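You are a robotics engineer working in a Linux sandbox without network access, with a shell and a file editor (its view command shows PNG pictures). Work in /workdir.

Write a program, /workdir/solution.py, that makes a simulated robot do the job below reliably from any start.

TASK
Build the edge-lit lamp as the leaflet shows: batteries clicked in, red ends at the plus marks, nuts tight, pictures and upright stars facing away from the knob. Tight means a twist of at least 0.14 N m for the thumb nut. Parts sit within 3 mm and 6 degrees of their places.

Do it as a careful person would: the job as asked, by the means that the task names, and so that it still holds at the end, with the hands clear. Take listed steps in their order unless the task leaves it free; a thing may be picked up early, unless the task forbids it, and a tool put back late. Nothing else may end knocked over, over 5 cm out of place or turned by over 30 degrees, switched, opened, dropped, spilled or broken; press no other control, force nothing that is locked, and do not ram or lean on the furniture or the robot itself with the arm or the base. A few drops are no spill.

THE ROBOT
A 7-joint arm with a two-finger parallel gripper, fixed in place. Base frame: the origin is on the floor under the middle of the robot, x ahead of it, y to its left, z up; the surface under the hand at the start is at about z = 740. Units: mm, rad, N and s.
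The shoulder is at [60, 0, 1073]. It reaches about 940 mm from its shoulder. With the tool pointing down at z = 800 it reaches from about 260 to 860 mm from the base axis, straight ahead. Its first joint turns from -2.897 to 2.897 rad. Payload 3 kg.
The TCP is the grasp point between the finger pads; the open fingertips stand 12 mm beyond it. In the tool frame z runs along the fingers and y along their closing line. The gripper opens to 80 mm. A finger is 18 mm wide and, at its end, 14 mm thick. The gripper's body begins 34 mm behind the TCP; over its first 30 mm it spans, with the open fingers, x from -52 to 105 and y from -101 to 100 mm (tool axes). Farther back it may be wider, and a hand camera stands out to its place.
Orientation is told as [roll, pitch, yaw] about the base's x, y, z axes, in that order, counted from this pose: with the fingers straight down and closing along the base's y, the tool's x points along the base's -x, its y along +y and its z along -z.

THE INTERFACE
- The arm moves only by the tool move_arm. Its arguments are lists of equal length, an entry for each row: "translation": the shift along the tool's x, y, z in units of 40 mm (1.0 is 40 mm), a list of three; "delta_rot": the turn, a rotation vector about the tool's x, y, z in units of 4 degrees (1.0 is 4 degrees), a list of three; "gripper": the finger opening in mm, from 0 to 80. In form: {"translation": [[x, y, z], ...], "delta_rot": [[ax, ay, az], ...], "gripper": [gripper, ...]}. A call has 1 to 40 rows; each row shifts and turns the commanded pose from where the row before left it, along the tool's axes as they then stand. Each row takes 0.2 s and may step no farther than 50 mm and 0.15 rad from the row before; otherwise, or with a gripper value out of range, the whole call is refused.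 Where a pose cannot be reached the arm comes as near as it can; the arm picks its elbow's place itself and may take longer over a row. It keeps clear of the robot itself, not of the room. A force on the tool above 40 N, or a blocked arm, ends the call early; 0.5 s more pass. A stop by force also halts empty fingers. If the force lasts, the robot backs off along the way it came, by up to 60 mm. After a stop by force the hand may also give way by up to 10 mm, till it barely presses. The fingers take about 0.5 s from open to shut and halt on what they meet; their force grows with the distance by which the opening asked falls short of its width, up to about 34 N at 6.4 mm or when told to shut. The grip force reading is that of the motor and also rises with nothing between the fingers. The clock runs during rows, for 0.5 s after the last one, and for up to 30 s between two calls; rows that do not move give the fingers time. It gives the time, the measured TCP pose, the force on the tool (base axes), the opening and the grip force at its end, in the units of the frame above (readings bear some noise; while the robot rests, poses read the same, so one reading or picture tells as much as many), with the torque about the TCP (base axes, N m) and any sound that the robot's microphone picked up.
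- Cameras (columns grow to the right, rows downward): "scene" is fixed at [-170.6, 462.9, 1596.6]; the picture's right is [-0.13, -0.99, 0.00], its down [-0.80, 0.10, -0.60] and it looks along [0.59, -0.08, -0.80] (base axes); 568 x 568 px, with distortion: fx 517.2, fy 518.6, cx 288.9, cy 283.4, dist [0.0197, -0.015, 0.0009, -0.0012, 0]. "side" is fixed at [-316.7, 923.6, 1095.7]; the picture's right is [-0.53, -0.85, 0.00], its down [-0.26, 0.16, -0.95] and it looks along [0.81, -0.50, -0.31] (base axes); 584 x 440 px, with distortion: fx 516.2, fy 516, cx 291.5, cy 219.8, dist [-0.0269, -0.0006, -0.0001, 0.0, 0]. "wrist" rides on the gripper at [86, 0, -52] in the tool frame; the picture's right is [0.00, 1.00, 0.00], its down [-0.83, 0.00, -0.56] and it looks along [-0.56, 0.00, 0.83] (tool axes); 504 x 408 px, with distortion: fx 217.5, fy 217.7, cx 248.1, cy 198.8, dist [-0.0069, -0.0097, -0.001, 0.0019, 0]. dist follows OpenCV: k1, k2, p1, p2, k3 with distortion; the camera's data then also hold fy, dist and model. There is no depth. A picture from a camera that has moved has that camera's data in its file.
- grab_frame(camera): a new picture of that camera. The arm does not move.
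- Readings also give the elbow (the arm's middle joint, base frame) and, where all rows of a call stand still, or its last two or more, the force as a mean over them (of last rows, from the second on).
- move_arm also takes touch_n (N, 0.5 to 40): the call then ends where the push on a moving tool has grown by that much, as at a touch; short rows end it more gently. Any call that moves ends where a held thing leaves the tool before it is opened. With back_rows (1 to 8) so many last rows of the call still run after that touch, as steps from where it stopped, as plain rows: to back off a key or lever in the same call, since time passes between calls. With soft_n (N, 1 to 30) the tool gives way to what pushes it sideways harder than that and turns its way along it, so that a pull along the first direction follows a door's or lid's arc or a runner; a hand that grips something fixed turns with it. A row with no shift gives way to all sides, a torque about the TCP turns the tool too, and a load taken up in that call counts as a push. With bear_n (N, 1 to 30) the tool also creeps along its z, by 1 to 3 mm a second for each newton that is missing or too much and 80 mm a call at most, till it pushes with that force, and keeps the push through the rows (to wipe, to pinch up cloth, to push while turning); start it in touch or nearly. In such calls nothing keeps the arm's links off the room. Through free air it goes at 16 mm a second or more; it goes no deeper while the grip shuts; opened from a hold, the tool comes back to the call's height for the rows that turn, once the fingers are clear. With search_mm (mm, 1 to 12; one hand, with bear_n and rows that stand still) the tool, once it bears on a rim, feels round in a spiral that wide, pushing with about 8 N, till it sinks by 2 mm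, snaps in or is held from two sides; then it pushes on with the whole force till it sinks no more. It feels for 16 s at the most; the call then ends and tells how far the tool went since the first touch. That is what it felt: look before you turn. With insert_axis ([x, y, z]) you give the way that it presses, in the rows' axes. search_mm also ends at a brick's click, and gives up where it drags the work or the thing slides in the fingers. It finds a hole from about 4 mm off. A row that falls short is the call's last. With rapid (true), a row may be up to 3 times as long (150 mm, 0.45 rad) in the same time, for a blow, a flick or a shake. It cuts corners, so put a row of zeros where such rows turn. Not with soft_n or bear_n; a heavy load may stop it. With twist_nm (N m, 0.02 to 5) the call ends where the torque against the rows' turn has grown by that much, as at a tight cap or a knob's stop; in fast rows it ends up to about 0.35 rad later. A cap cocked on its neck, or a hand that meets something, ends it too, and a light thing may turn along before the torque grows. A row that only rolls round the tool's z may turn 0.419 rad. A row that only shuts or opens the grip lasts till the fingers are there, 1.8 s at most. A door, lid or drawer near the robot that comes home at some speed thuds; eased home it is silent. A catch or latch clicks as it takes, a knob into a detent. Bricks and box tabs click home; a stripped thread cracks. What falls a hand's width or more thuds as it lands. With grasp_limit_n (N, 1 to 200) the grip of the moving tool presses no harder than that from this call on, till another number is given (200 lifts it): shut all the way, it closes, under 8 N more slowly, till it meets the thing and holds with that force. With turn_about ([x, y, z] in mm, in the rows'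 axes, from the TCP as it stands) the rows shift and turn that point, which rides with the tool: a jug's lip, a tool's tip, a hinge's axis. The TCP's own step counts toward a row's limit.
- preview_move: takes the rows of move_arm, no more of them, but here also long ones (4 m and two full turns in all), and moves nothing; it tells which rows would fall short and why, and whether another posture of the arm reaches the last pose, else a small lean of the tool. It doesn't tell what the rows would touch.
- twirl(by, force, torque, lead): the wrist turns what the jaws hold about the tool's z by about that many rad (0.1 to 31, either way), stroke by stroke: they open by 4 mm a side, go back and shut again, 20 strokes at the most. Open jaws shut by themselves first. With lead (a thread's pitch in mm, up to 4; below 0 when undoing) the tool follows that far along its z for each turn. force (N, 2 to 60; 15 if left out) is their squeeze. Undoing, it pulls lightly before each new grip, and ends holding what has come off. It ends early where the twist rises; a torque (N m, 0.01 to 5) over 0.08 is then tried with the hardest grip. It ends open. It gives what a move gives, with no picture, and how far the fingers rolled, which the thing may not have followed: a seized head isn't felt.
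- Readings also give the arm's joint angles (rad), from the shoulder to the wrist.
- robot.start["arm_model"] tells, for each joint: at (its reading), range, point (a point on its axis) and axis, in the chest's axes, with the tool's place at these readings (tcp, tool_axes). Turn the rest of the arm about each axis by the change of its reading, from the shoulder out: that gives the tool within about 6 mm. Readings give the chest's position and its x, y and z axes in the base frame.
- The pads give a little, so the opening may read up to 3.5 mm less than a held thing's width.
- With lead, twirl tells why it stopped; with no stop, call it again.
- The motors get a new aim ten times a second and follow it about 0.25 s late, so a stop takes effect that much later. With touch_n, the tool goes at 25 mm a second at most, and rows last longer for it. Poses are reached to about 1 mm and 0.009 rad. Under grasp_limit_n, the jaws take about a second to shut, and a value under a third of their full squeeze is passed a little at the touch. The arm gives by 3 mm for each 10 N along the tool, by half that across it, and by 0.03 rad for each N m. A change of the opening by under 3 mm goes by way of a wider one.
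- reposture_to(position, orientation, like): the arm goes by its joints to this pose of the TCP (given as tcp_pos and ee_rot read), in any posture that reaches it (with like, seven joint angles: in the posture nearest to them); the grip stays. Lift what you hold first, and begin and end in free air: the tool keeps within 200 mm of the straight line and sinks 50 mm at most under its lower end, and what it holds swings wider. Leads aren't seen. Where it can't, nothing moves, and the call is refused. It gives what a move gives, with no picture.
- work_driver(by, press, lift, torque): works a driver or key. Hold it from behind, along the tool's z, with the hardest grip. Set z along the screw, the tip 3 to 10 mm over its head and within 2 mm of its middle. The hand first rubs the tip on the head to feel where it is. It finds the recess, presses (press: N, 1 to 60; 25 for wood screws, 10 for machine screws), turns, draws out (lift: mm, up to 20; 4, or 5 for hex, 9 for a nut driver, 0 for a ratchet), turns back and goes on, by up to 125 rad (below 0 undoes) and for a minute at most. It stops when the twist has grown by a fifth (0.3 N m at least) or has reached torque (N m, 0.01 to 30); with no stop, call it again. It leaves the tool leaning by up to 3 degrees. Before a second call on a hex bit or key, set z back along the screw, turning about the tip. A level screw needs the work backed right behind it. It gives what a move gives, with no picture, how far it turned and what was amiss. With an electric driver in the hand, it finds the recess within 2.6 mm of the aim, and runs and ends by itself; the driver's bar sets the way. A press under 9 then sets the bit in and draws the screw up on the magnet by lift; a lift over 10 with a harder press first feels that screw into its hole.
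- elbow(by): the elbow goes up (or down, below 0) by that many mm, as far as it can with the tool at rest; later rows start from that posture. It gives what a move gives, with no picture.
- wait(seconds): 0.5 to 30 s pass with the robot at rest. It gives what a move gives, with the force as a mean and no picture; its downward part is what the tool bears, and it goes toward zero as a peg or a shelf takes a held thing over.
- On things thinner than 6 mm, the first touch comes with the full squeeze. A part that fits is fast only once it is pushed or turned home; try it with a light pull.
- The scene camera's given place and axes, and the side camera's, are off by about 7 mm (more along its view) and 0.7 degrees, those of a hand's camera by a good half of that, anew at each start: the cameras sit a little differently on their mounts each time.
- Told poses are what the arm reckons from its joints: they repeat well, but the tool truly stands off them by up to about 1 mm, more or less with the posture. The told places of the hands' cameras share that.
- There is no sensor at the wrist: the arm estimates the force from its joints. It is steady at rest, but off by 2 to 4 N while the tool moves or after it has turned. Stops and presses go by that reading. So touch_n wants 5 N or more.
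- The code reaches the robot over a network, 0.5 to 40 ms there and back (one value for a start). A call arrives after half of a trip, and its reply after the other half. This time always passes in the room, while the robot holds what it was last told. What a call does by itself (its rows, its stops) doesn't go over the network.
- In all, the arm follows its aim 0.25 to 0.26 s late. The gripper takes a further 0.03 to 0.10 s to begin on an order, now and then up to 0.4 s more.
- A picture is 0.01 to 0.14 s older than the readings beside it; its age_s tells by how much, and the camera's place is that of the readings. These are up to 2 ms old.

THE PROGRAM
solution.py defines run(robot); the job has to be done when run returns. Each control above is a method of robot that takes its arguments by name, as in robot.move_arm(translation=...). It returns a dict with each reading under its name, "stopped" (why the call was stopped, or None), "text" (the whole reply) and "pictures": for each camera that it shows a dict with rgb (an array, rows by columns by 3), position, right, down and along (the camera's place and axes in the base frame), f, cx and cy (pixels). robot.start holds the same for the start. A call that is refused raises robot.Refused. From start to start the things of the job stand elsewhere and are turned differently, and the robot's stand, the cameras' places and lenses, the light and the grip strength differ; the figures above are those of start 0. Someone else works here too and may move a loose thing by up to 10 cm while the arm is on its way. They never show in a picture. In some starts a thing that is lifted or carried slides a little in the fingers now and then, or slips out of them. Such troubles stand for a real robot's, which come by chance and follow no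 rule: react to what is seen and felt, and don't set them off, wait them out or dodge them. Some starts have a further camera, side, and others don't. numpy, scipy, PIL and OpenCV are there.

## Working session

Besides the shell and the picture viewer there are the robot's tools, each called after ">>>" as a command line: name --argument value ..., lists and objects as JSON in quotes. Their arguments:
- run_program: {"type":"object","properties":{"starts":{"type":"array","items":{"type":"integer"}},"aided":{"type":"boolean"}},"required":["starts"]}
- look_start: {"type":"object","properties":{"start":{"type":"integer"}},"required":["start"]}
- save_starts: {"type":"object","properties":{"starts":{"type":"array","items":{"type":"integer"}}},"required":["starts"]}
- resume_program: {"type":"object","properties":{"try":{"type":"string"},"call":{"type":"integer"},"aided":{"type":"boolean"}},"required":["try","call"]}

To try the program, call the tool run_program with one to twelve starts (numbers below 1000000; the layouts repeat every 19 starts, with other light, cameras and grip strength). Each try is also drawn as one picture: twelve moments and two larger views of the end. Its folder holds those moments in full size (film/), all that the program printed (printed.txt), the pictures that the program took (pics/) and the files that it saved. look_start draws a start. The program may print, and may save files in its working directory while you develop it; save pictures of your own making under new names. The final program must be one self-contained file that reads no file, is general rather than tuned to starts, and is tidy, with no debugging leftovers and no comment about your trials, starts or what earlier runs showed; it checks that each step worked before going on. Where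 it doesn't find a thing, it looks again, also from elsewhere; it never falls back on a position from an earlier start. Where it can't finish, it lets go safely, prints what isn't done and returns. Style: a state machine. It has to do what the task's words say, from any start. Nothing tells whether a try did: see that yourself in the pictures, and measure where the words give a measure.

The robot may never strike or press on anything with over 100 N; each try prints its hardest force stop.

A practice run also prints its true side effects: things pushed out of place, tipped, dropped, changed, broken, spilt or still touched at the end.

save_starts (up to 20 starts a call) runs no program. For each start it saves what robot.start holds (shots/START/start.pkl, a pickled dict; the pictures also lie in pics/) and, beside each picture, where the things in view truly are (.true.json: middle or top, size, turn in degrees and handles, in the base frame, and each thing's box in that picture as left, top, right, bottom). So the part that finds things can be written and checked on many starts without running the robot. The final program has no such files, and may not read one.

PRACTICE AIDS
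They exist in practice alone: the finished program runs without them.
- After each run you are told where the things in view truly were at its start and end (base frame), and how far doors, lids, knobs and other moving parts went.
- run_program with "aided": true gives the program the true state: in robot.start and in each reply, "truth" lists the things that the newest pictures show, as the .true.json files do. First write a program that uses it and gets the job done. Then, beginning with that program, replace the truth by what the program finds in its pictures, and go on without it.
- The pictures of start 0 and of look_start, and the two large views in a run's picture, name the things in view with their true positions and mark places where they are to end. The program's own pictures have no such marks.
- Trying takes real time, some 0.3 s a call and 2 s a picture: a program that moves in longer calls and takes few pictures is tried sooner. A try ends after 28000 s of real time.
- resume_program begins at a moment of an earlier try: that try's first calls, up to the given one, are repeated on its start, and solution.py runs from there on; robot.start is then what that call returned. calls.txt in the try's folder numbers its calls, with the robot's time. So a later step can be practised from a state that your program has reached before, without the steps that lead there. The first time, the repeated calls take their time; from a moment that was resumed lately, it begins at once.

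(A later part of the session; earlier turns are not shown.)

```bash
exec((lambda s:s[s.index('def restore_bench'):s.index('def restore(')])(open('/workdir/dev/hooks.py').read()))
'''
open('/workdir/dev/dv.py','w').write(s)
E
cat > dev/p1.py <<'E'
# offline planning through a whole job, from saved surveys
exec(open('/workdir/dev/dv.py').read())
def bench_of(i):
    d=glob.glob(f'/workdir/runs/007_start{i}')
    cs=[load(f) for f in pics(f'007_start{i}')[:3]] if d and i!=4 else [load(f'/workdir/runs/006_start{i}/s{k}.pkl') for k in range(3)]
    vs=[View(c,c['tcp'],c['gap']) for c in cs]; B=Bench(CH); T=truth(i)
    g=lambda n,z:[flat(*t['centre'][:2],z or t['centre'][2],math.radians(t['yaw'])) for t in T if t['name']==n]
    B.base.pose=g('lamp base',751)[0]; B.move_rack(g('star panel',746)[0])
    m=B.search(B.mat,MAT_LOOK,740,vs,least=.66); B.mat.pose=m[0] if m else None
    K=B.kinds; B.loose+=[K['deck'].at(g('slotted deck',760)[0])]+[K['battery'].at(p) for p in g('battery',0)]+[K[t+' bar'].at(g(t+' light bar',740)[0]) for t in ROWS]; B.battens.pose=B.named('deck')[0].pose
    B.loose+=[K['nut'].at(p) for p in B.search(K['nut'],NUT_LOOK,740,vs,4)]
    return B,Floor(B,vs)
def draw(B,F,way=()):
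    im=np.repeat((255-F.strange*120)[...,None],3,2).astype(np.uint8); im=cv2.resize(im,None,fx=2.5,fy=2.5,interpolation=0)
    px=lambda p:np.rint(np.c_[((in_plan(p)-F.corner)/2).real,((in_plan(p)-F.corner)/2).imag]).astype(np.int32)
    for b,c in [(b,(0,0,200)) for b in B.bodies()]+[(B.base.at(w),(255,0,0)) for w in way[-1:]]: cv2.polylines(im,[cv2.convexHull(px(apply(b.pose,b.corners)))],True,c,1)
    cv2.circle(im,tuple(px([CH.shoulder])[0].tolist()),394,(0,160,0),1); return im[::-1][150:570,90:560]
def simulate(i):
    B,F=bench_of(i); o=[f'{i}: nuts{len(B.named("nut"))}']; t=time.time(); im=draw(B,F)
    def fetch(parts,sh=()):
        pl=[best_plan(B,[p],F.parking(p,sh),False) for p in parts]; p=min(filter(None,pl),key=lambda p:p.cost,default=None)
        if not p: o.append('CANTFETCH-'+parts[0].name); return False
        p.part.pose=p.goal; o.append(f'park-{p.part.name}({p.cost:.1f})'); return True
    try:
        for k in range(8):
            if F.base_is_placed(): break
            way,bl=F.base_way()
            if k==0: im=draw(B,F,way)
            if bl:
                if not fetch(bl,way): break
            else:
                p=best_plan(B,[B.base],way[-1:]); o.append(f'base{six(way[0],way[-1])[[0,1,5]].round()}'+(f'({p.cost:.1f})' if p else 'NOGRIP')); B.move_lamp(way[-1])
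    except Setback as e: o.append(str(e).upper())
    for s,(n,seat) in enumerate(STEPS):
        for k in range(4):
            parts=B.named(n)
            if not parts: p=None; break
            p=best_plan(B,parts,[B.base.pose@seat@f for f in parts[0].flips])
            if p: break
            try:
                if n in RACK_SLOTS:
                    d=max(25,132-apply(inv(B.rack.pose),CH.shoulder)[1]-PANE_REACH); best_push(B,B.rack,BEHIND_GREEN_PANE); B.move_rack(B.rack.pose@shift(y=-d)); o.append(f'rack{d:.0f}')
                elif n=='deck': best_push(B,parts[0],BEYOND_DECK_SLOT); parts[0].pose=parts[0].pose@shift(y=-35); o.append('pulldeck')
                elif not fetch(parts): break
            except Setback as e: o.append(str(e).upper()); break
        if not p: o.append('NOPLAN-'+n)
        elif p.cost>2.5: o.append(f'{n}({p.cost:.1f})')
        if parts:
            q=p.part if p else parts[0]; B.loose.remove(q); B.fitted[s]=q.at(B.base.pose@seat)
    print(' '.join(o),f'{time.time()-t:.0f}s',flush=True); im=np.ascontiguousarray(im); cv2.putText(im,str(i),(5,20),0,.7,(255,0,0),2); return im
if __name__=='__main__':
    from multiprocessing import Pool
    L=[int(a) for a in sys.argv[1:]] or range(19)
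    out([cv2.resize(i,None,fx=.66,fy=.66,interpolation=cv2.INTER_AREA) for i in Pool(2).map(simulate,L,1)],5)
E
export OMP_NUM_THREADS=1 OPENBLAS_NUM_THREADS=1; time python dev/p1.py 2>&1 | sort -n
```

```text
0: nuts0 battery(4.2) NOPLAN-nut NOPLAN-nut NOPLAN-nut NOPLAN-nut rack49 pink pane(2.8) green pane(2.8) 5s
1: nuts0 THERE IS NO PLACE WITHIN REACH FOR THE BASE park-battery(0.0) park-battery(0.0) park-battery(0.0) park-battery(0.0) NOPLAN-battery battery(3.5) battery(3.5) rack25 rack25 rack25 rack25 NOPLAN-long panel NOPLAN-nut NOPLAN-nut NOPLAN-nut NOPLAN-nut rack25 rack25 rack25 rack25 NOPLAN-pink pane green pane(2.8) 33s
2: nuts0 park-blue bar(0.0) base[-46. -78. 200.](0.0) CANTFETCH-battery NOPLAN-battery NOPLAN-nut NOPLAN-nut NOPLAN-nut NOPLAN-nut pink pane(3.2) 6s
3: nuts2 THERE IS NO PLACE WITHIN REACH FOR THE BASE green bar(2.8) park-battery(0.3) park-battery(0.0) park-battery(0.0) park-battery(0.0) NOPLAN-battery rack25 rack25 rack25 rack25 NOPLAN-right panel pulldeck pulldeck park-nut(0.0) park-nut(0.0) park-nut(0.0) park-nut(0.0) NOPLAN-nut NOPLAN-nut NOPLAN-nut rack25 rack25 rack25 rack25 NOPLAN-pink pane green pane(2.8) 14s
4: nuts0 battery(2.5) NOPLAN-nut NOPLAN-nut NOPLAN-nut NOPLAN-nut pink pane(4.3) 7s
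5: nuts0 park-pink bar(0.0) base[-35.  -7.   0.](0.0) park-battery(4.7) NOPLAN-nut NOPLAN-nut NOPLAN-nut NOPLAN-nut rack65 rack25 rack25 pink pane(2.8) 8s
6: nuts0 THERE IS NO PLACE WITHIN REACH FOR THE BASE star panel(3.4) NOPLAN-nut NOPLAN-nut NOPLAN-nut NOPLAN-nut rack25 rack25 rack25 pink pane(4.3) 7s
7: nuts1 THERE IS NO PLACE WITHIN REACH FOR THE BASE CANTFETCH-pink bar NOPLAN-pink bar CANTFETCH-battery NOPLAN-battery CANTFETCH-battery NOPLAN-battery rack25 rack25 rack25 rack25 NOPLAN-star panel park-nut(0.8) NOPLAN-nut NOPLAN-nut NOPLAN-nut pink pane(7.2) green pane(4.6) 20s
8: nuts0 THERE IS NO PLACE WITHIN REACH FOR THE BASE NOPLAN-nut NOPLAN-nut NOPLAN-nut NOPLAN-nut rack25 rack25 pink pane(2.9) 7s
9: nuts0 THERE IS NO PLACE WITHIN REACH FOR THE BASE NOPLAN-nut NOPLAN-nut NOPLAN-nut NOPLAN-nut rack25 rack25 rack25 pink pane(4.3) 8s
10: nuts1 THERE IS NO PLACE WITHIN REACH FOR THE BASE blue bar(2.7) green bar(2.7) park-battery(0.0) park-battery(0.0) park-battery(0.0) park-battery(0.0) NOPLAN-battery park-battery(0.3) park-battery(0.0) park-battery(0.0) park-battery(0.0) NOPLAN-battery battery(5.5) rack25 rack25 rack25 rack25 NOPLAN-long panel park-nut(1.6) park-nut(2.1) park-nut(2.1) park-nut(2.1) NOPLAN-nut NOPLAN-nut NOPLAN-nut NOPLAN-nut rack25 rack25 rack25 rack25 NOPLAN-pink pane green pane(4.1) 34s
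11: nuts0 base[-16.  28. 200.](0.0) CANTFETCH-battery NOPLAN-battery NOPLAN-nut NOPLAN-nut NOPLAN-nut NOPLAN-nut rack25 pink pane(3.2) 12s
12: nuts4 base[-23. -21. 300.](0.0) park-nut(1.0) rack81 rack25 rack25 rack25 rack25 NOPLAN-pink pane rack25 rack25 rack25 rack25 NOPLAN-green pane 11s
13: nuts4 park-nut(0.0) park-nut(0.0) base[-25.  53. 200.](0.0) rack111 rack25 rack25 rack25 pink pane(3.9) 9s
14: nuts4 THERE IS NO PLACE WITHIN REACH FOR THE BASE battery(3.6) battery(2.7) CANTFETCH-battery NOPLAN-battery rack69 rack25 rack25 rack25 NOPLAN-long panel pulldeck park-nut(0.0) park-nut(0.0) park-nut(0.0) park-nut(0.0) NOPLAN-nut park-nut(0.0) park-nut(0.0) park-nut(0.0) park-nut(0.0) NOPLAN-nut park-nut(1.1) rack25 rack25 pink pane(2.8) 22s
15: nuts4 park-battery(0.0) park-nut(0.0) park-nut(0.0) base[ -38. -101.    0.](0.0) pulldeck rack59 green pane(2.8) 7s
16: nuts4 park-battery(1.0) base[-28. -28. 200.](0.0) battery(3.2) pulldeck rack25 rack25 pink pane(4.0) 6s
17: nuts4 park-battery(0.0) park-nut(0.0) park-nut(0.0) park-battery(1.6) base[ 106.  -21. -200.](0.0) rack25 rack25 rack25 rack25 rack25 rack25 NOPLAN-pink pane rack25 rack25 rack25 rack25 NOPLAN-green pane 13s
18: nuts4 THERE IS NO PLACE WITHIN REACH FOR THE BASE blue bar(4.1) park-battery(0.0) park-battery(0.0) park-battery(0.0) park-battery(0.0) NOPLAN-battery park-battery(0.0) park-battery(0.0) park-battery(0.0) park-battery(0.0) NOPLAN-battery park-battery(0.0) park-battery(0.0) park-battery(0.0) park-battery(0.0) NOPLAN-battery rack40 rack25 rack25 rack25 NOPLAN-long panel pulldeck park-nut(0.0) park-nut(0.0) park-nut(0.0) park-nut(0.0) NOPLAN-nut park-nut(0.0) park-nut(0.0) park-nut(0.0) park-nut(0.0) NOPLAN-nut pink pane(2.8) green pane(3.7) 42s
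real	2m42.314s
user	4m46.039s
sys	0m4.110s
```

View /workdir/pics/a.png

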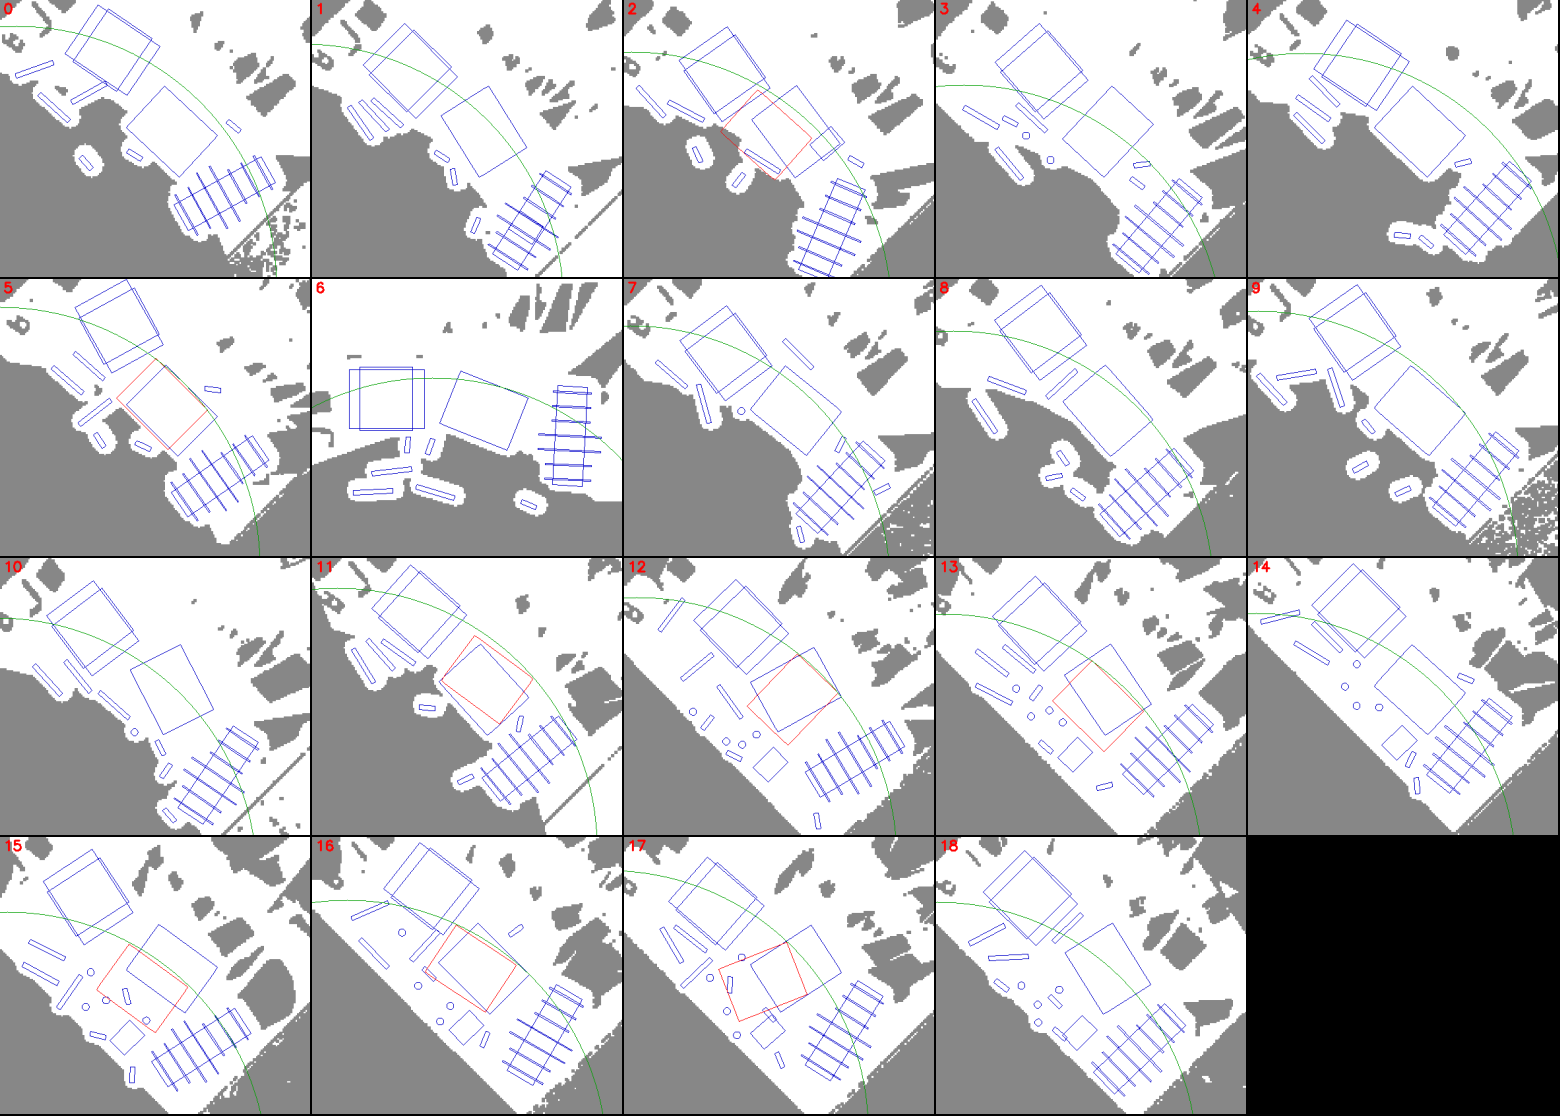

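```bash
cd /workdir; ls; ls src dev runs; wc -l src/*.py dev/*.py; cat build.sh
```

```text
build.sh
dev
pics
runs
shots
solution.py
src
start0
tr.py
dev:
base_model.py
baseviews.pkl
baseviews2.pkl
cal0.py
col.py
dv.py
e1.py
e2.py
e3.py
f1.py
f2.py
geo.py
hooks.py
lay.py
lay2.py
lg.sh
lib0.py
m1.py
m2.py
m3.py
m4.py
m5.py
m5b.py
m6.py
m7.py
p1.py
pfit.py
sum.sh
t1.py
t2.py
t3.py
x11.pkl

runs:
002_start1
003_start0
004_start4
005_start11
005_start4
006_start0
006_start1
006_start10
006_start11
006_start2
006_start3
006_start4
006_start5
006_start6
006_start7
006_start8
006_start9
007_start12
007_start13
007_start14
007_start15
007_start16
007_start17
007_start18
007_start4
008_start11
009_start11
009_start9
010_start11
010_start9
011_start11
011_start9

src:
a_geometry.py
b_solids.py
c_parts.py
d_view.py
e_arm.py
f_finder.py
g_kinds.py
h_bench.py
i_worker.py
j_planner.py
k_handler.py
l_job.py
    99 src/a_geometry.py
    97 src/b_solids.py
   102 src/c_parts.py
   202 src/d_view.py
   131 src/e_arm.py
   121 src/f_finder.py
   122 src/g_kinds.py
   112 src/h_bench.py
   133 src/i_worker.py
   163 src/j_planner.py
   215 src/k_handler.py
   212 src/l_job.py
    21 dev/base_model.py
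    36 dev/cal0.py
    18 dev/col.py
    26 dev/dv.py
    17 dev/e1.py
    34 dev/e2.py
    34 dev/e3.py
    29 dev/f1.py
    19 dev/f2.py
    43 dev/geo.py
    50 dev/hooks.py
    14 dev/lay.py
     9 dev/lay2.py
    71 dev/lib0.py
    19 dev/m1.py
    50 dev/m2.py
    15 dev/m3.py
    16 dev/m4.py
    42 dev/m5.py
    12 dev/m5b.py
    14 dev/m6.py
    11 dev/m7.py
    54 dev/p1.py
    25 dev/pfit.py
    25 dev/t1.py
    18 dev/t2.py
    33 dev/t3.py
  2464 total
#!/bin/bash
# build.sh FILES... -> solution.py
cd /workdir; cat "$@" > solution.py; python -c "import ast;ast.parse(open('solution.py').read())" && wc -l solution.py
```

```bash
cd /workdir; cat src/a_geometry.py src/b_solids.py src/c_parts.py src/d_view.py
```

```text
"""Builds the edge-lit lamp in the leaflet's order, guided by the wrist camera and by touch.

Lengths are in mm and angles in rad. Poses are 4 x 4 matrices. In the lamp's own frame x runs
to the right as seen from the front, y towards the batteries, and z up from the base plate.
"""
import copy
import math
from enum import Enum, auto
from functools import lru_cache
from itertools import product

import cv2
import numpy as np

cv2.setNumThreads(1)

# ---------------------------------------------------------------------------- geometry

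UP = np.array([0.0, 0.0, 1.0])
FINGERS_DOWN = np.diag([-1.0, 1.0, -1.0, 1.0])
inv = np.linalg.inv
norm = np.linalg.norm


def shift(x=0.0, y=0.0, z=0.0):
    pose = np.eye(4)
    pose[:3, 3] = x, y, z
    return pose


def turn(x=0.0, y=0.0, z=0.0):
    """The turn by a rotation vector."""
    pose = np.eye(4)
    pose[:3, :3] = cv2.Rodrigues(np.array([x, y, z], float))[0]
    return pose


def flat(x, y, z, yaw):
    """A level pose."""
    return shift(x, y, z) @ turn(z=yaw)


def nudge(six):
    return shift(*six[:3]) @ turn(*six[3:])


def offset(a, b):
    """The shift and rotation vector that lead from pose a to pose b, in a's axes."""
    step = inv(a) @ b
    return np.r_[step[:3, 3], cv2.Rodrigues(step[:3, :3])[0].ravel()]


def apply(pose, points):
    return np.asarray(points, float) @ pose[:3, :3].T + pose[:3, 3]


def lattice(xs, ys, zs):
    return np.array(list(product(*map(np.atleast_1d, (xs, ys, zs)))), float).reshape(-1, 3)


def in_plan(points):
    """Points seen from above, as complex numbers."""
    return np.asarray(points)[..., :2] @ [1, 1j]


def yaw_of(pose):
    return math.atan2(-pose[0, 1], pose[1, 1])


def wrap(angle):
    return (angle + math.pi) % (2 * math.pi) - math.pi


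def unit(vector):
    return vector / np.maximum(norm(vector, axis=-1, keepdims=True), 1e-9)


def raised(pose, height):
    return shift(z=height) @ pose


def hand_at(point, yaw, lean=0.0):
    """A tool pose with the camera looking towards yaw; a positive lean points the fingers that way too."""
    return flat(*point, yaw) @ turn(y=-lean) @ FINGERS_DOWN


def least_squares(misfit, sigma, start=None, rounds=4, spread=0.3):
    """Robust Gauss-Newton fit of parameters that are expected within sigma of zero."""
    x = np.zeros(len(sigma)) if start is None else start.copy()
    steps = np.minimum(sigma, 1e-3)
    for _ in range(rounds):
        error = misfit(x)
        slope = np.stack([(misfit(x + step * axis) - error) / step
                          for step, axis in zip(steps, np.eye(len(x)))], 1)
        scale = max(spread, 1.5 * np.median(np.abs(error)))
        weight = 0.25 / (scale ** 2 + error ** 2) * scale ** 2 / (scale ** 2 + 0.1 * error ** 2)
        normal = slope.T @ (slope * weight[:, None]) + np.diag(sigma ** -2.0)
        x -= np.linalg.solve(normal, slope.T @ (weight * error) + x / sigma ** 2)
    return x, np.sqrt(np.diag(inv(normal)))


# ---------------------------------------------------------------------------- solid models

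FAR = 40.0
# Colours relative to the table's, as red, green, blue.
TONES = {
    "pale": (1.0, 1.0, 1.0), "print": (0.45, 0.3, 0.22), "black": (0.15, 0.15, 0.15),
    "green": (0.15, 0.6, 0.33), "pink": (0.8, 0.3, 0.52), "blue": (0.17, 0.35, 0.72),
    "red": (0.8, 0.2, 0.17), "navy": (0.17, 0.2, 0.3), "wood": (0.55, 0.36, 0.23),
    "birch": (1.0, 0.97, 0.82), "brass": (0.65, 0.46, 0.08), "slot": (0.15, 0.1, 0.07),
    "grey": (0.3, 0.32, 0.35), "steel": (0.7, 0.7, 0.72), "unknown": (math.nan,) * 3,
}


class Solid:
    """A convex prism: an outline in x and y, drawn along z and then placed."""

    def __init__(self, outline, low, high, tone, place=np.eye(4), spacing=2.5):
        outline = cv2.convexHull(np.array(outline, np.float32))[:, 0].astype(float)
        count = len(outline)
        sides = unit(np.roll(outline, -1, 0) - outline) @ [[0, -1, 0], [1, 0, 0]]
        bottom, top = (np.c_[outline, np.full(count, z)] for z in (low, high))
        self.shade, self.tone = tone, np.array(TONES[tone])
        self.corners = apply(place, np.vstack([bottom, top]))
        self.normals = np.vstack([sides, -UP, UP]) @ place[:3, :3].T
        self.levels = (self.corners @ self.normals.T).max(0)
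        points, tangents, faces = [], [], []
        for i in range(count):
            j = (i + 1) % count
            for a, b, pair in ((i, j, (i, count)), (count + i, count + j, (i, count + 1)), (j, count + j, (i, j))):
                line = self.corners[b] - self.corners[a]
                n = max(1, round(norm(line) / spacing)) if norm(line) > 0.5 else 0
                points += [self.corners[a] + line * (k + 0.5) / n for k in range(n)]
                tangents += [unit(line)] * n
                faces += [self.normals[list(pair)]] * n
        self.points, self.tangents, self.faces = np.array(points), np.array(tangents), np.array(faces)
        cap = apply(place, lattice(*(np.arange(a + 8, b - 6, 8) for a, b in zip(outline.min(0), outline.max(0))), high))
        self.cap = cap[self.distances(cap) < 0.01]

    def depths(self, eye, rays):
        """How far along each ray the solid is met; infinite for a miss."""
        towards = rays @ self.normals.T
        with np.errstate(divide="ignore", invalid="ignore"):
            reach = (self.levels - self.normals @ eye) / towards
        enter = np.where(towards < 0, reach, 0.0).max(1)
        leave = np.where(towards >= 0, reach, np.inf).min(1)
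        return np.where(enter < leave, enter, np.inf)

    def placed(self, pose):
        twin = copy.copy(self)
        twin.corners, twin.points, twin.cap = (apply(pose, p) for p in (self.corners, self.points, self.cap))
        twin.normals, twin.tangents, twin.faces = (v @ pose[:3, :3].T for v in (self.normals, self.tangents, self.faces))
        twin.levels = self.levels + twin.normals @ pose[:3, 3]
        return twin

    def distances(self, points):
        """A lower bound of each point's distance from the solid."""
        return (points @ self.normals.T - self.levels).max(1)


ALONG_X = np.array([[0, 0, 1, 0], [1, 0, 0, 0], [0, 1, 0, 0], [0, 0, 0, 1.0]])
ALONG_Y = np.array([[1, 0, 0, 0], [0, 0, -1, 0], [0, 1, 0, 0], [0, 0, 0, 1.0]])


def box(xs, ys, zs, tone, spacing=2.5):
    return Solid(list(product(xs, ys)), min(zs), max(zs), tone, spacing=spacing)


def disc(x, y, radius, zs, tone, place=np.eye(4), sides=24):
    angles = np.arange(sides) * 2 * math.pi / sides
    return Solid(np.c_[x + radius * np.cos(angles), y + radius * np.sin(angles)], *zs, tone, place)


def span(middle, half):
    return middle - half, middle + half


class Body:
    """A rigid thing made of solids, at a pose; the pose is None while it is not known."""

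    def __init__(self, name, solids, pose=None):
        self.name, self.solids, self.pose = name, solids, pose
        self.corners = np.vstack([solid.corners for solid in solids])
        points = np.vstack([self.corners] + [part for solid in solids for part in (solid.points, solid.cap)])
        self.points = points[np.unique(np.floor(points / 3), axis=0, return_index=True)[1]]

    def distance(self, points):
        """How near the points come to the body."""
        local = apply(inv(self.pose), points)
        local = local[((local > self.corners.min(0) - FAR) & (local < self.corners.max(0) + FAR)).all(1)]
        return min(solid.distances(local).min(initial=FAR) for solid in self.solids)

    def at(self, pose):
        twin = copy.copy(self)
        twin.pose = pose
        return twin


# ---------------------------------------------------------------------------- the kit

PLATE_HEIGHT = 11.0
POST_HEIGHT = 33.8
DECK_THICKNESS = 5.0
DECK_TOP = POST_HEIGHT + DECK_THICKNESS
STUD_TOP = 47.0
GROOVE_FLOOR = 11.5
ROWS = {"blue": 16.0, "pink": -12.0, "green": -40.0}
CLIPS = (-57.0, 0.0, 57.0)
CLIP_ROW, CLIP_HEIGHT = 48.0, 10.8
STUDS = [(-103.0, 78.0), (103.0, 78.0), (103.0, -78.0), (-103.0, -78.0)]
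KNOB = (0.0, 52.0)
PANE_TOPS = {
    "blue": [(-58, 138), (-40, 152), (0, 152), (35, 140), (58, 118)],
    "pink": [(-58, 62), (24, 118), (58, 85.3)],
    "green": [(-58, 80), (-25, 80), (20, 70.5), (58, 55)],
}
PANELS = {"left panel": (141, "print"), "right panel": (141, "print"),
          "long panel": (191, "print"), "star panel": (191, "birch")}
BATTEN_HEIGHT = 20.0
RACK_FLOOR = 6.0
RACK_SLOTS = {"left panel": -132.0, "right panel": -88.0, "long panel": -44.0, "star panel": 0.0,
              "green pane": 44.0, "pink pane": 88.0, "blue pane": 132.0}
FINGERTIP = 12.0


def base_solids():
    solids = [box((-110, 110), (-85, 85), (-PLATE_HEIGHT, 0), "pale", 6)]
    for (x, y) in STUDS:
        for xs, ys in (((95.9, 110), (70.9, 85)), ((90, 95.9), (79.5, 85)), ((90, 95.9), (70.9, 74.5)),
                       ((90, 99.5), (65, 70.9)), ((104.5, 110), (65, 70.9))):
            solids.append(box(np.copysign(xs, x), np.copysign(ys, y), (0, POST_HEIGHT), "black"))
        solids.append(disc(x, y, 2.5, (POST_HEIGHT, STUD_TOP), "unknown", sides=8))
    for side, (tone, y) in product((-1, 1), ROWS.items()):
        solids.append(disc(side * 74, y, 6.1, (0, 0.1), tone))
        solids.append(box((side * 60.6, side * 63.6), span(y, 10.6), (0, 5.8), "black"))
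        solids += [box((side * 42, side * 60.6), span(y + wall, 1.5), (0, 5.8), "black") for wall in (-9.1, 9.1)]
    for x, end in product(CLIPS, (-18, 18)):
        solids += [box(span(x + end, 3), span(CLIP_ROW + jaw, 1.5), (0, 11.2), "black") for jaw in (-8.9, 8.9)]
        solids.append(box(span(x + end, 3), span(CLIP_ROW, 7.4), (0, 3), "unknown"))
    solids += [box(span(x, 2), span(CLIP_ROW, 6), (0, 15), "unknown") for x in (-85.5, -28.5, 28.5, 85.5)]
    return solids


def bar_solids(tone):
    walls = [Solid([(side * 2.4, GROOVE_FLOOR), (side * 7, GROOVE_FLOOR), (side * 7, 18), (side * 5.2, 17.9)],
                   -60, 60, tone, ALONG_X) for side in (-1, 1)]
    strip = box((-58, 58), (-2.3, 2.3), (GROOVE_FLOOR, GROOVE_FLOOR + 0.3), "pale")
    return [box((-60, 60), (-7, 7), (0, GROOVE_FLOOR), tone, 1.5), *walls, strip]


def battery_solids():
    return [disc(0, 0, 7, (-24, 12.2), "navy", ALONG_X), disc(0, 0, 7, (12.2, 24), "red", ALONG_X)]


def panel_solids(length, tone):
    return [box(span(0, length / 2), (-2, 2), (0, 33), tone, 1.3)]


def deck_solids():
    solids = [box((-114, 114), (-89, 89), (0, DECK_THICKNESS), "wood"),
              disc(*KNOB, 14, (DECK_THICKNESS, 26.3), "black")]
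    face = (DECK_THICKNESS, DECK_THICKNESS + 0.05)
    solids += [box((-58.9, 58.9), span(y, 2.6), face, "slot") for y in ROWS.values()]
    return solids + [disc(x, y, 3.2, face, "unknown", sides=8) for x, y in STUDS]


def nut_solids():
    return [disc(0, 0, 10.6, (0, 11.5), "brass"), disc(0, 0, 8.7, (11.5, 14), "brass")]


def pane_solids(tone):
    return [Solid([(-58, 0), (58, 0), *PANE_TOPS[tone]], -2, 2, tone, ALONG_Y, 1.3)]


def rack_solids():
    return [box((-45, 45), (-150, 22), (-RACK_FLOOR, 12), "grey"), box((-45, 45), (22, 150), (-RACK_FLOOR, 28), "grey")]


def mat_solids():
    return [box((-32, 32), (-43, 43), (0, 5), "grey")]


@lru_cache(maxsize=None)
def fingers(gap):
    """The two fingers at an opening, in the tool's axes."""
    outlines = (((0, FINGERTIP), (13, FINGERTIP), (14.5, -5), (0, -5)),
                ((8, -5), (14.5, -5), (25, -20), (26, -36), (9, -36)))
    return Body("fingers", [Solid([(side * (gap / 2 + y), z) for y, z in outline], -9.5, 9.5, "unknown", ALONG_X)
                            for outline in outlines for side in (-1, 1)])


PALM = Body("palm", [
    Solid([(-19, -35), (19, -35), (31, -70), (31, -105), (-31, -105), (-31, -70)], -102, 102, "unknown", ALONG_Y, 4),
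    Solid([(96, -44), (114, -62), (92, -88), (30, -95), (30, -82), (74, -60)], -16, 16, "unknown", ALONG_Y, 4),
    box((-53, -25), (-22, 22), (-86, -47), "unknown", 4),
    disc(0, 0, 48, (-260, -105), "unknown", sides=12),
    box((-48, 80), (-48, 88), (-145, -105), "unknown", 8),
])


# ---------------------------------------------------------------------------- pictures

# The wrist camera's nominal pose on the tool: columns are the picture's right, down and along.
MOUNT = shift(86.3, 0.0, -52.0) @ turn(y=-0.5972) @ turn(z=math.pi / 2)
CONTRAST = 1.3 * np.eye(3) - 1.0 / 3.0
# Middle hue and half its range in degrees, range of saturation, range of value.
SHADES = {
    "green": (143, 22, (0.3, 2), (0.2, 9)), "pink": (333, 17, (0.24, 2), (0.3, 9)),
    "blue": (218, 17, (0.4, 2), (0.35, 9)), "red": (0, 14, (0.38, 2), (0.42, 9)),
    "green dot": (146, 35, (0.11, 2), (0.4, 9)), "pink dot": (333, 25, (0.14, 2), (0.45, 9)),
    "blue dot": (218, 25, (0.16, 2), (0.5, 9)), "navy": (226, 35, (0.12, 0.62), (-1, 0.66)),
    "brass": (44, 13, (0.45, 2), (0.4, 9)), "wood": (22, 12, (0.3, 0.72), (0.33, 0.95)),
    "print": (22, 22, (0.2, 2), (-1, 0.85)), "black": (0, 360, (-1, 2), (-1, 0.42)),
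    "grey": (0, 360, (-1, 0.27), (0.17, 0.62)), "pale": (0, 360, (-1, 0.17), (0.48, 9)),
    "table": (0, 360, (-1, 0.13), (0.64, 9)),
}


class View:
    """One picture with its camera, white-balanced on the table."""

    def __init__(self, picture, tool=None, gap=80.0, mount=MOUNT):
        self.focal = np.array([picture["f"], picture["fy"]], float)
        self.centre = np.array([picture["cx"], picture["cy"]], float)
        self.dist = np.array(picture["dist"], float)
        self.pose = np.eye(4)
        self.pose[:3] = np.array([picture[key] for key in ("right", "down", "along", "position")], float).T
        left, _, right = np.linalg.svd(self.pose[:3, :3])
        self.pose[:3, :3] = left @ right
        self.tool = None
        rgb = np.asarray(picture["rgb"], np.float32)
        self.clear = np.zeros(rgb.shape[:2], bool)
        self.clear[2:-2, 2:-2] = True
        if tool is not None:
            self.tool = self.pose @ inv(MOUNT)
            self.tool[:3, 3] = tool
            self.pose = self.tool @ mount
            self.clear &= ~self._hand_mask(gap)
        self.rgb = rgb / self._white(rgb[self.clear][::15])
        self._likeness = {}

    def _hand_mask(self, gap):
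        mask = np.zeros(self.clear.shape, np.uint8)
        palm = self.project(apply(self.tool, [(29, -15, -33), (29, 15, -33)]))
        mask[int(palm[:, 1].min()):] = 1
        for solid in fingers(round(gap)).solids:
            outline = np.rint(self.project(apply(self.tool, solid.corners))).astype(np.int32)
            cv2.fillConvexPoly(mask, cv2.convexHull(outline), 1)
        return cv2.dilate(mask, np.ones((9, 9), np.uint8)) > 0

    @staticmethod
    def _white(pixels):
        pixels = pixels[np.ptp(pixels, axis=1) < 0.3 * pixels.max(1)]
        level = pixels.sum(1)
        low, high = np.percentile(level, [60, 90])
        return np.median(pixels[(level >= low) & (level <= high)], axis=0).astype(np.float32)

    def pixels(self, local):
        """Where points given in the camera's axes show."""
        x, y = np.moveaxis(np.clip(local[..., :2] / np.maximum(local[..., 2:], 1e-3), -1.8, 1.8), -1, 0)
        k1, k2, p1, p2, k3 = self.dist
        r = x * x + y * y
        gain = 1 + r * (k1 + r * (k2 + r * k3))
        bent = np.stack([x * gain + 2 * p1 * x * y + p2 * (r + 2 * x * x),
                         y * gain + 2 * p2 * x * y + p1 * (r + 2 * y * y)], -1)
        return bent * self.focal + self.centre

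    def project(self, points):
        return self.pixels(apply(inv(self.pose), points))

    def rays(self, pixels):
        ideal = (pixels - self.centre) / self.focal
        for _ in range(3):
            ideal = ideal + (pixels - self.pixels(np.c_[ideal, np.ones(len(ideal))])) / self.focal
        return unit(np.c_[ideal, np.ones(len(ideal))]) @ self.pose[:3, :3].T

    def ground(self, pixels, height):
        """Where the pixels' rays meet a level plane."""
        rays = self.rays(np.asarray(pixels, float).reshape(-1, 2))
        return self.pose[:3, 3] + rays * ((height - self.pose[2, 3]) / np.minimum(rays[:, 2:], -1e-3))

    def _read(self, picture, pixels):
        columns, rows = np.moveaxis(np.rint(np.clip(pixels, 0, np.array(picture.shape[::-1]) - 1)).astype(int), -1, 0)
        return picture[rows, columns]

    def shows(self, pixels):
        return self._read(self.clear, pixels)

    def colours(self, pixels):
        grid = pixels.reshape(len(pixels), -1, 2).astype(np.float32)
        taken = cv2.remap(self.rgb, grid, None, cv2.INTER_CUBIC, borderMode=cv2.BORDER_REPLICATE)
        return taken.reshape(*pixels.shape[:-1], 3)

    def likeness(self, shade):
        """How much each pixel looks like a shade, from 0 to 1."""
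        if shade not in self._likeness:
            hue, saturation, value = cv2.split(cv2.cvtColor(cv2.GaussianBlur(self.rgb, (0, 0), 0.6), cv2.COLOR_RGB2HSV))
            middle, half, saturations, values = SHADES[shade]
            inside = [(half - np.abs((hue - middle + 180) % 360 - 180)) / 8,
                      (saturation - saturations[0]) / 0.1, (saturations[1] - saturation) / 0.1,
                      (value - values[0]) / 0.1, (values[1] - value) / 0.1]
            self._likeness[shade] = np.clip(np.min(inside, axis=0) + 0.5, 0, 1)
        return self._likeness[shade]

    def probe(self, shade, points, unseen=0.5):
        """The likeness at points of the room; a shade may begin with "not "."""
        pixels = self.project(points)
        found = self._read(self.likeness(shade.removeprefix("not ")), pixels)
        return np.where(self.shows(pixels), 1 - found if shade.startswith("not ") else found, unseen)

    def tones(self, pixels, bodies):
        """The colour that the models predict at each pixel, and the solid that gives it."""
        rays = self.rays(pixels)
        nearest = np.full(len(pixels), np.inf)
        tones = np.ones((len(pixels), 3))
        owners = np.zeros(len(pixels), np.int64)
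        for body in bodies:
            to_camera = inv(self.pose) @ body.pose
            eye, local = inv(to_camera)[:3, 3], rays @ body.pose[:3, :3]
            for solid in body.solids:
                corners = apply(to_camera, solid.corners)
                if corners[:, 2].min() > 5:
                    outline = self.pixels(corners)
                    near = np.flatnonzero(((pixels > outline.min(0) - 3) & (pixels < outline.max(0) + 3)).all(1))
                else:
                    near = np.arange(len(pixels) if corners[:, 2].max() > 0 else 0)
                if len(near):
                    depth = solid.depths(eye, local[near])
                    first = depth < nearest[near]
                    hit = near[first]
                    nearest[hit], tones[hit], owners[hit] = depth[first], solid.tone, id(solid)
        return tones, owners


class Edges:
    """The outline of a body as one view should show it, matched with the edges that it does show."""

    def __init__(self, view, body, others, reach, most=900):
        self.view = view
        self.points, self.normals, self.found = np.zeros((0, 3)), np.zeros((0, 2)), np.zeros((0, 2))
        self.expected = 0
        points, tangents, outward, owners = self._outline(view, body)
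        where = view.project(apply(body.pose, points))
        along = view.project(apply(body.pose, points + 0.2 * tangents)) - where
        normals = unit(along) @ [[0, 1.0], [-1.0, 0]]
        normals *= np.sign(((view.project(apply(body.pose, points + 0.2 * outward)) - where) * normals).sum(1))[:, None]
        keep = np.flatnonzero(view.shows(where) & (norm(along, axis=1) > 0.02))
        keep = keep[::len(keep) // (3 * most) + 1]
        if not len(keep):
            return
        points, where, normals, owners = points[keep], where[keep], normals[keep], owners[keep]
        probes = where + np.array([-0.1, -1.5, 0.3, 2.5])[:, None, None] * normals
        tones, met = view.tones(probes.reshape(-1, 2), [body, *others])
        tones = tones.reshape(4, -1, 3)
        contrast = (tones[0] - tones[2]) @ CONTRAST
        keep = ((met[:len(points)] == owners) & (norm(contrast, axis=1) > 0.1)
                & (norm(tones[1] - tones[0], axis=1) < 0.1) & (norm(tones[3] - tones[2], axis=1) < 0.3))
        self.expected = int(keep.sum())
        if self.expected:
            self._search(points[keep], where[keep], normals[keep], contrast[keep], reach)

    @staticmethod
    def _outline(view, body):
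        eye = apply(inv(body.pose), view.pose[:3, 3])
        parts = []
        for solid in body.solids:
            facing = np.einsum("nkj,nj->nk", solid.faces, eye - solid.points) > 0
            rim = (facing[:, 0] != facing[:, 1]) & np.isfinite(solid.tone[0])
            parts.append((solid.points[rim], solid.tangents[rim], solid.faces[rim].sum(1),
                          np.full(rim.sum(), id(solid))))
        return [np.concatenate(column) for column in zip(*parts)]

    def _search(self, points, where, normals, contrast, reach):
        steps = np.arange(-reach - 2, reach + 2.1, 0.5)
        across = normals @ [[0, 1.0], [-1.0, 0]]
        line = where[:, None] + steps[:, None] * normals[:, None]
        colours = sum(self.view.colours(line + side * across[:, None]) for side in (-0.8, 0.0, 0.8)) / 3
        weights = contrast @ CONTRAST / (contrast ** 2).sum(1)[:, None]
        fall, light_fall = (self._fall(np.einsum("nsc,nc->ns", values, weights))
                            for values in (colours, np.maximum(colours, 0) ** 2.2))
        steps = steps[2:-2]
        inner = fall[:, 2:-2]
        peak = (inner >= fall[:, 1:-3]) & (inner > fall[:, 3:-1]) & (inner > 0.2)
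        score = peak * np.minimum(inner, 0.9) * (1 - 0.45 * (steps[2:-2] / reach) ** 2)
        best, rows = score.argmax(1) + 2, np.arange(len(points))
        # Lenses blur the light itself, so the edge is placed on linear values.
        best += np.argmax([light_fall[rows, best + k] for k in (-1, 0, 1)], 0) - 1
        before, top, after = (light_fall[rows, best + k] for k in (-1, 0, 1))
        slide = steps[best] + np.clip(0.25 * (after - before) / np.maximum(2 * top - before - after, 1e-6), -0.4, 0.4)
        good = score.max(1) > 0
        self.points, self.normals = points[good], normals[good]
        self.found = (where + slide[:, None] * normals)[good]

    @staticmethod
    def _fall(profile):
        return profile[:, :-4] + profile[:, 1:-3] - profile[:, 3:-1] - profile[:, 4:]

    def misfit(self, to_camera):
        """Signed pixel distances of the model's edge points from the edges found."""
        return ((self.view.pixels(apply(to_camera, self.points)) - self.found) * self.normals).sum(1)
```

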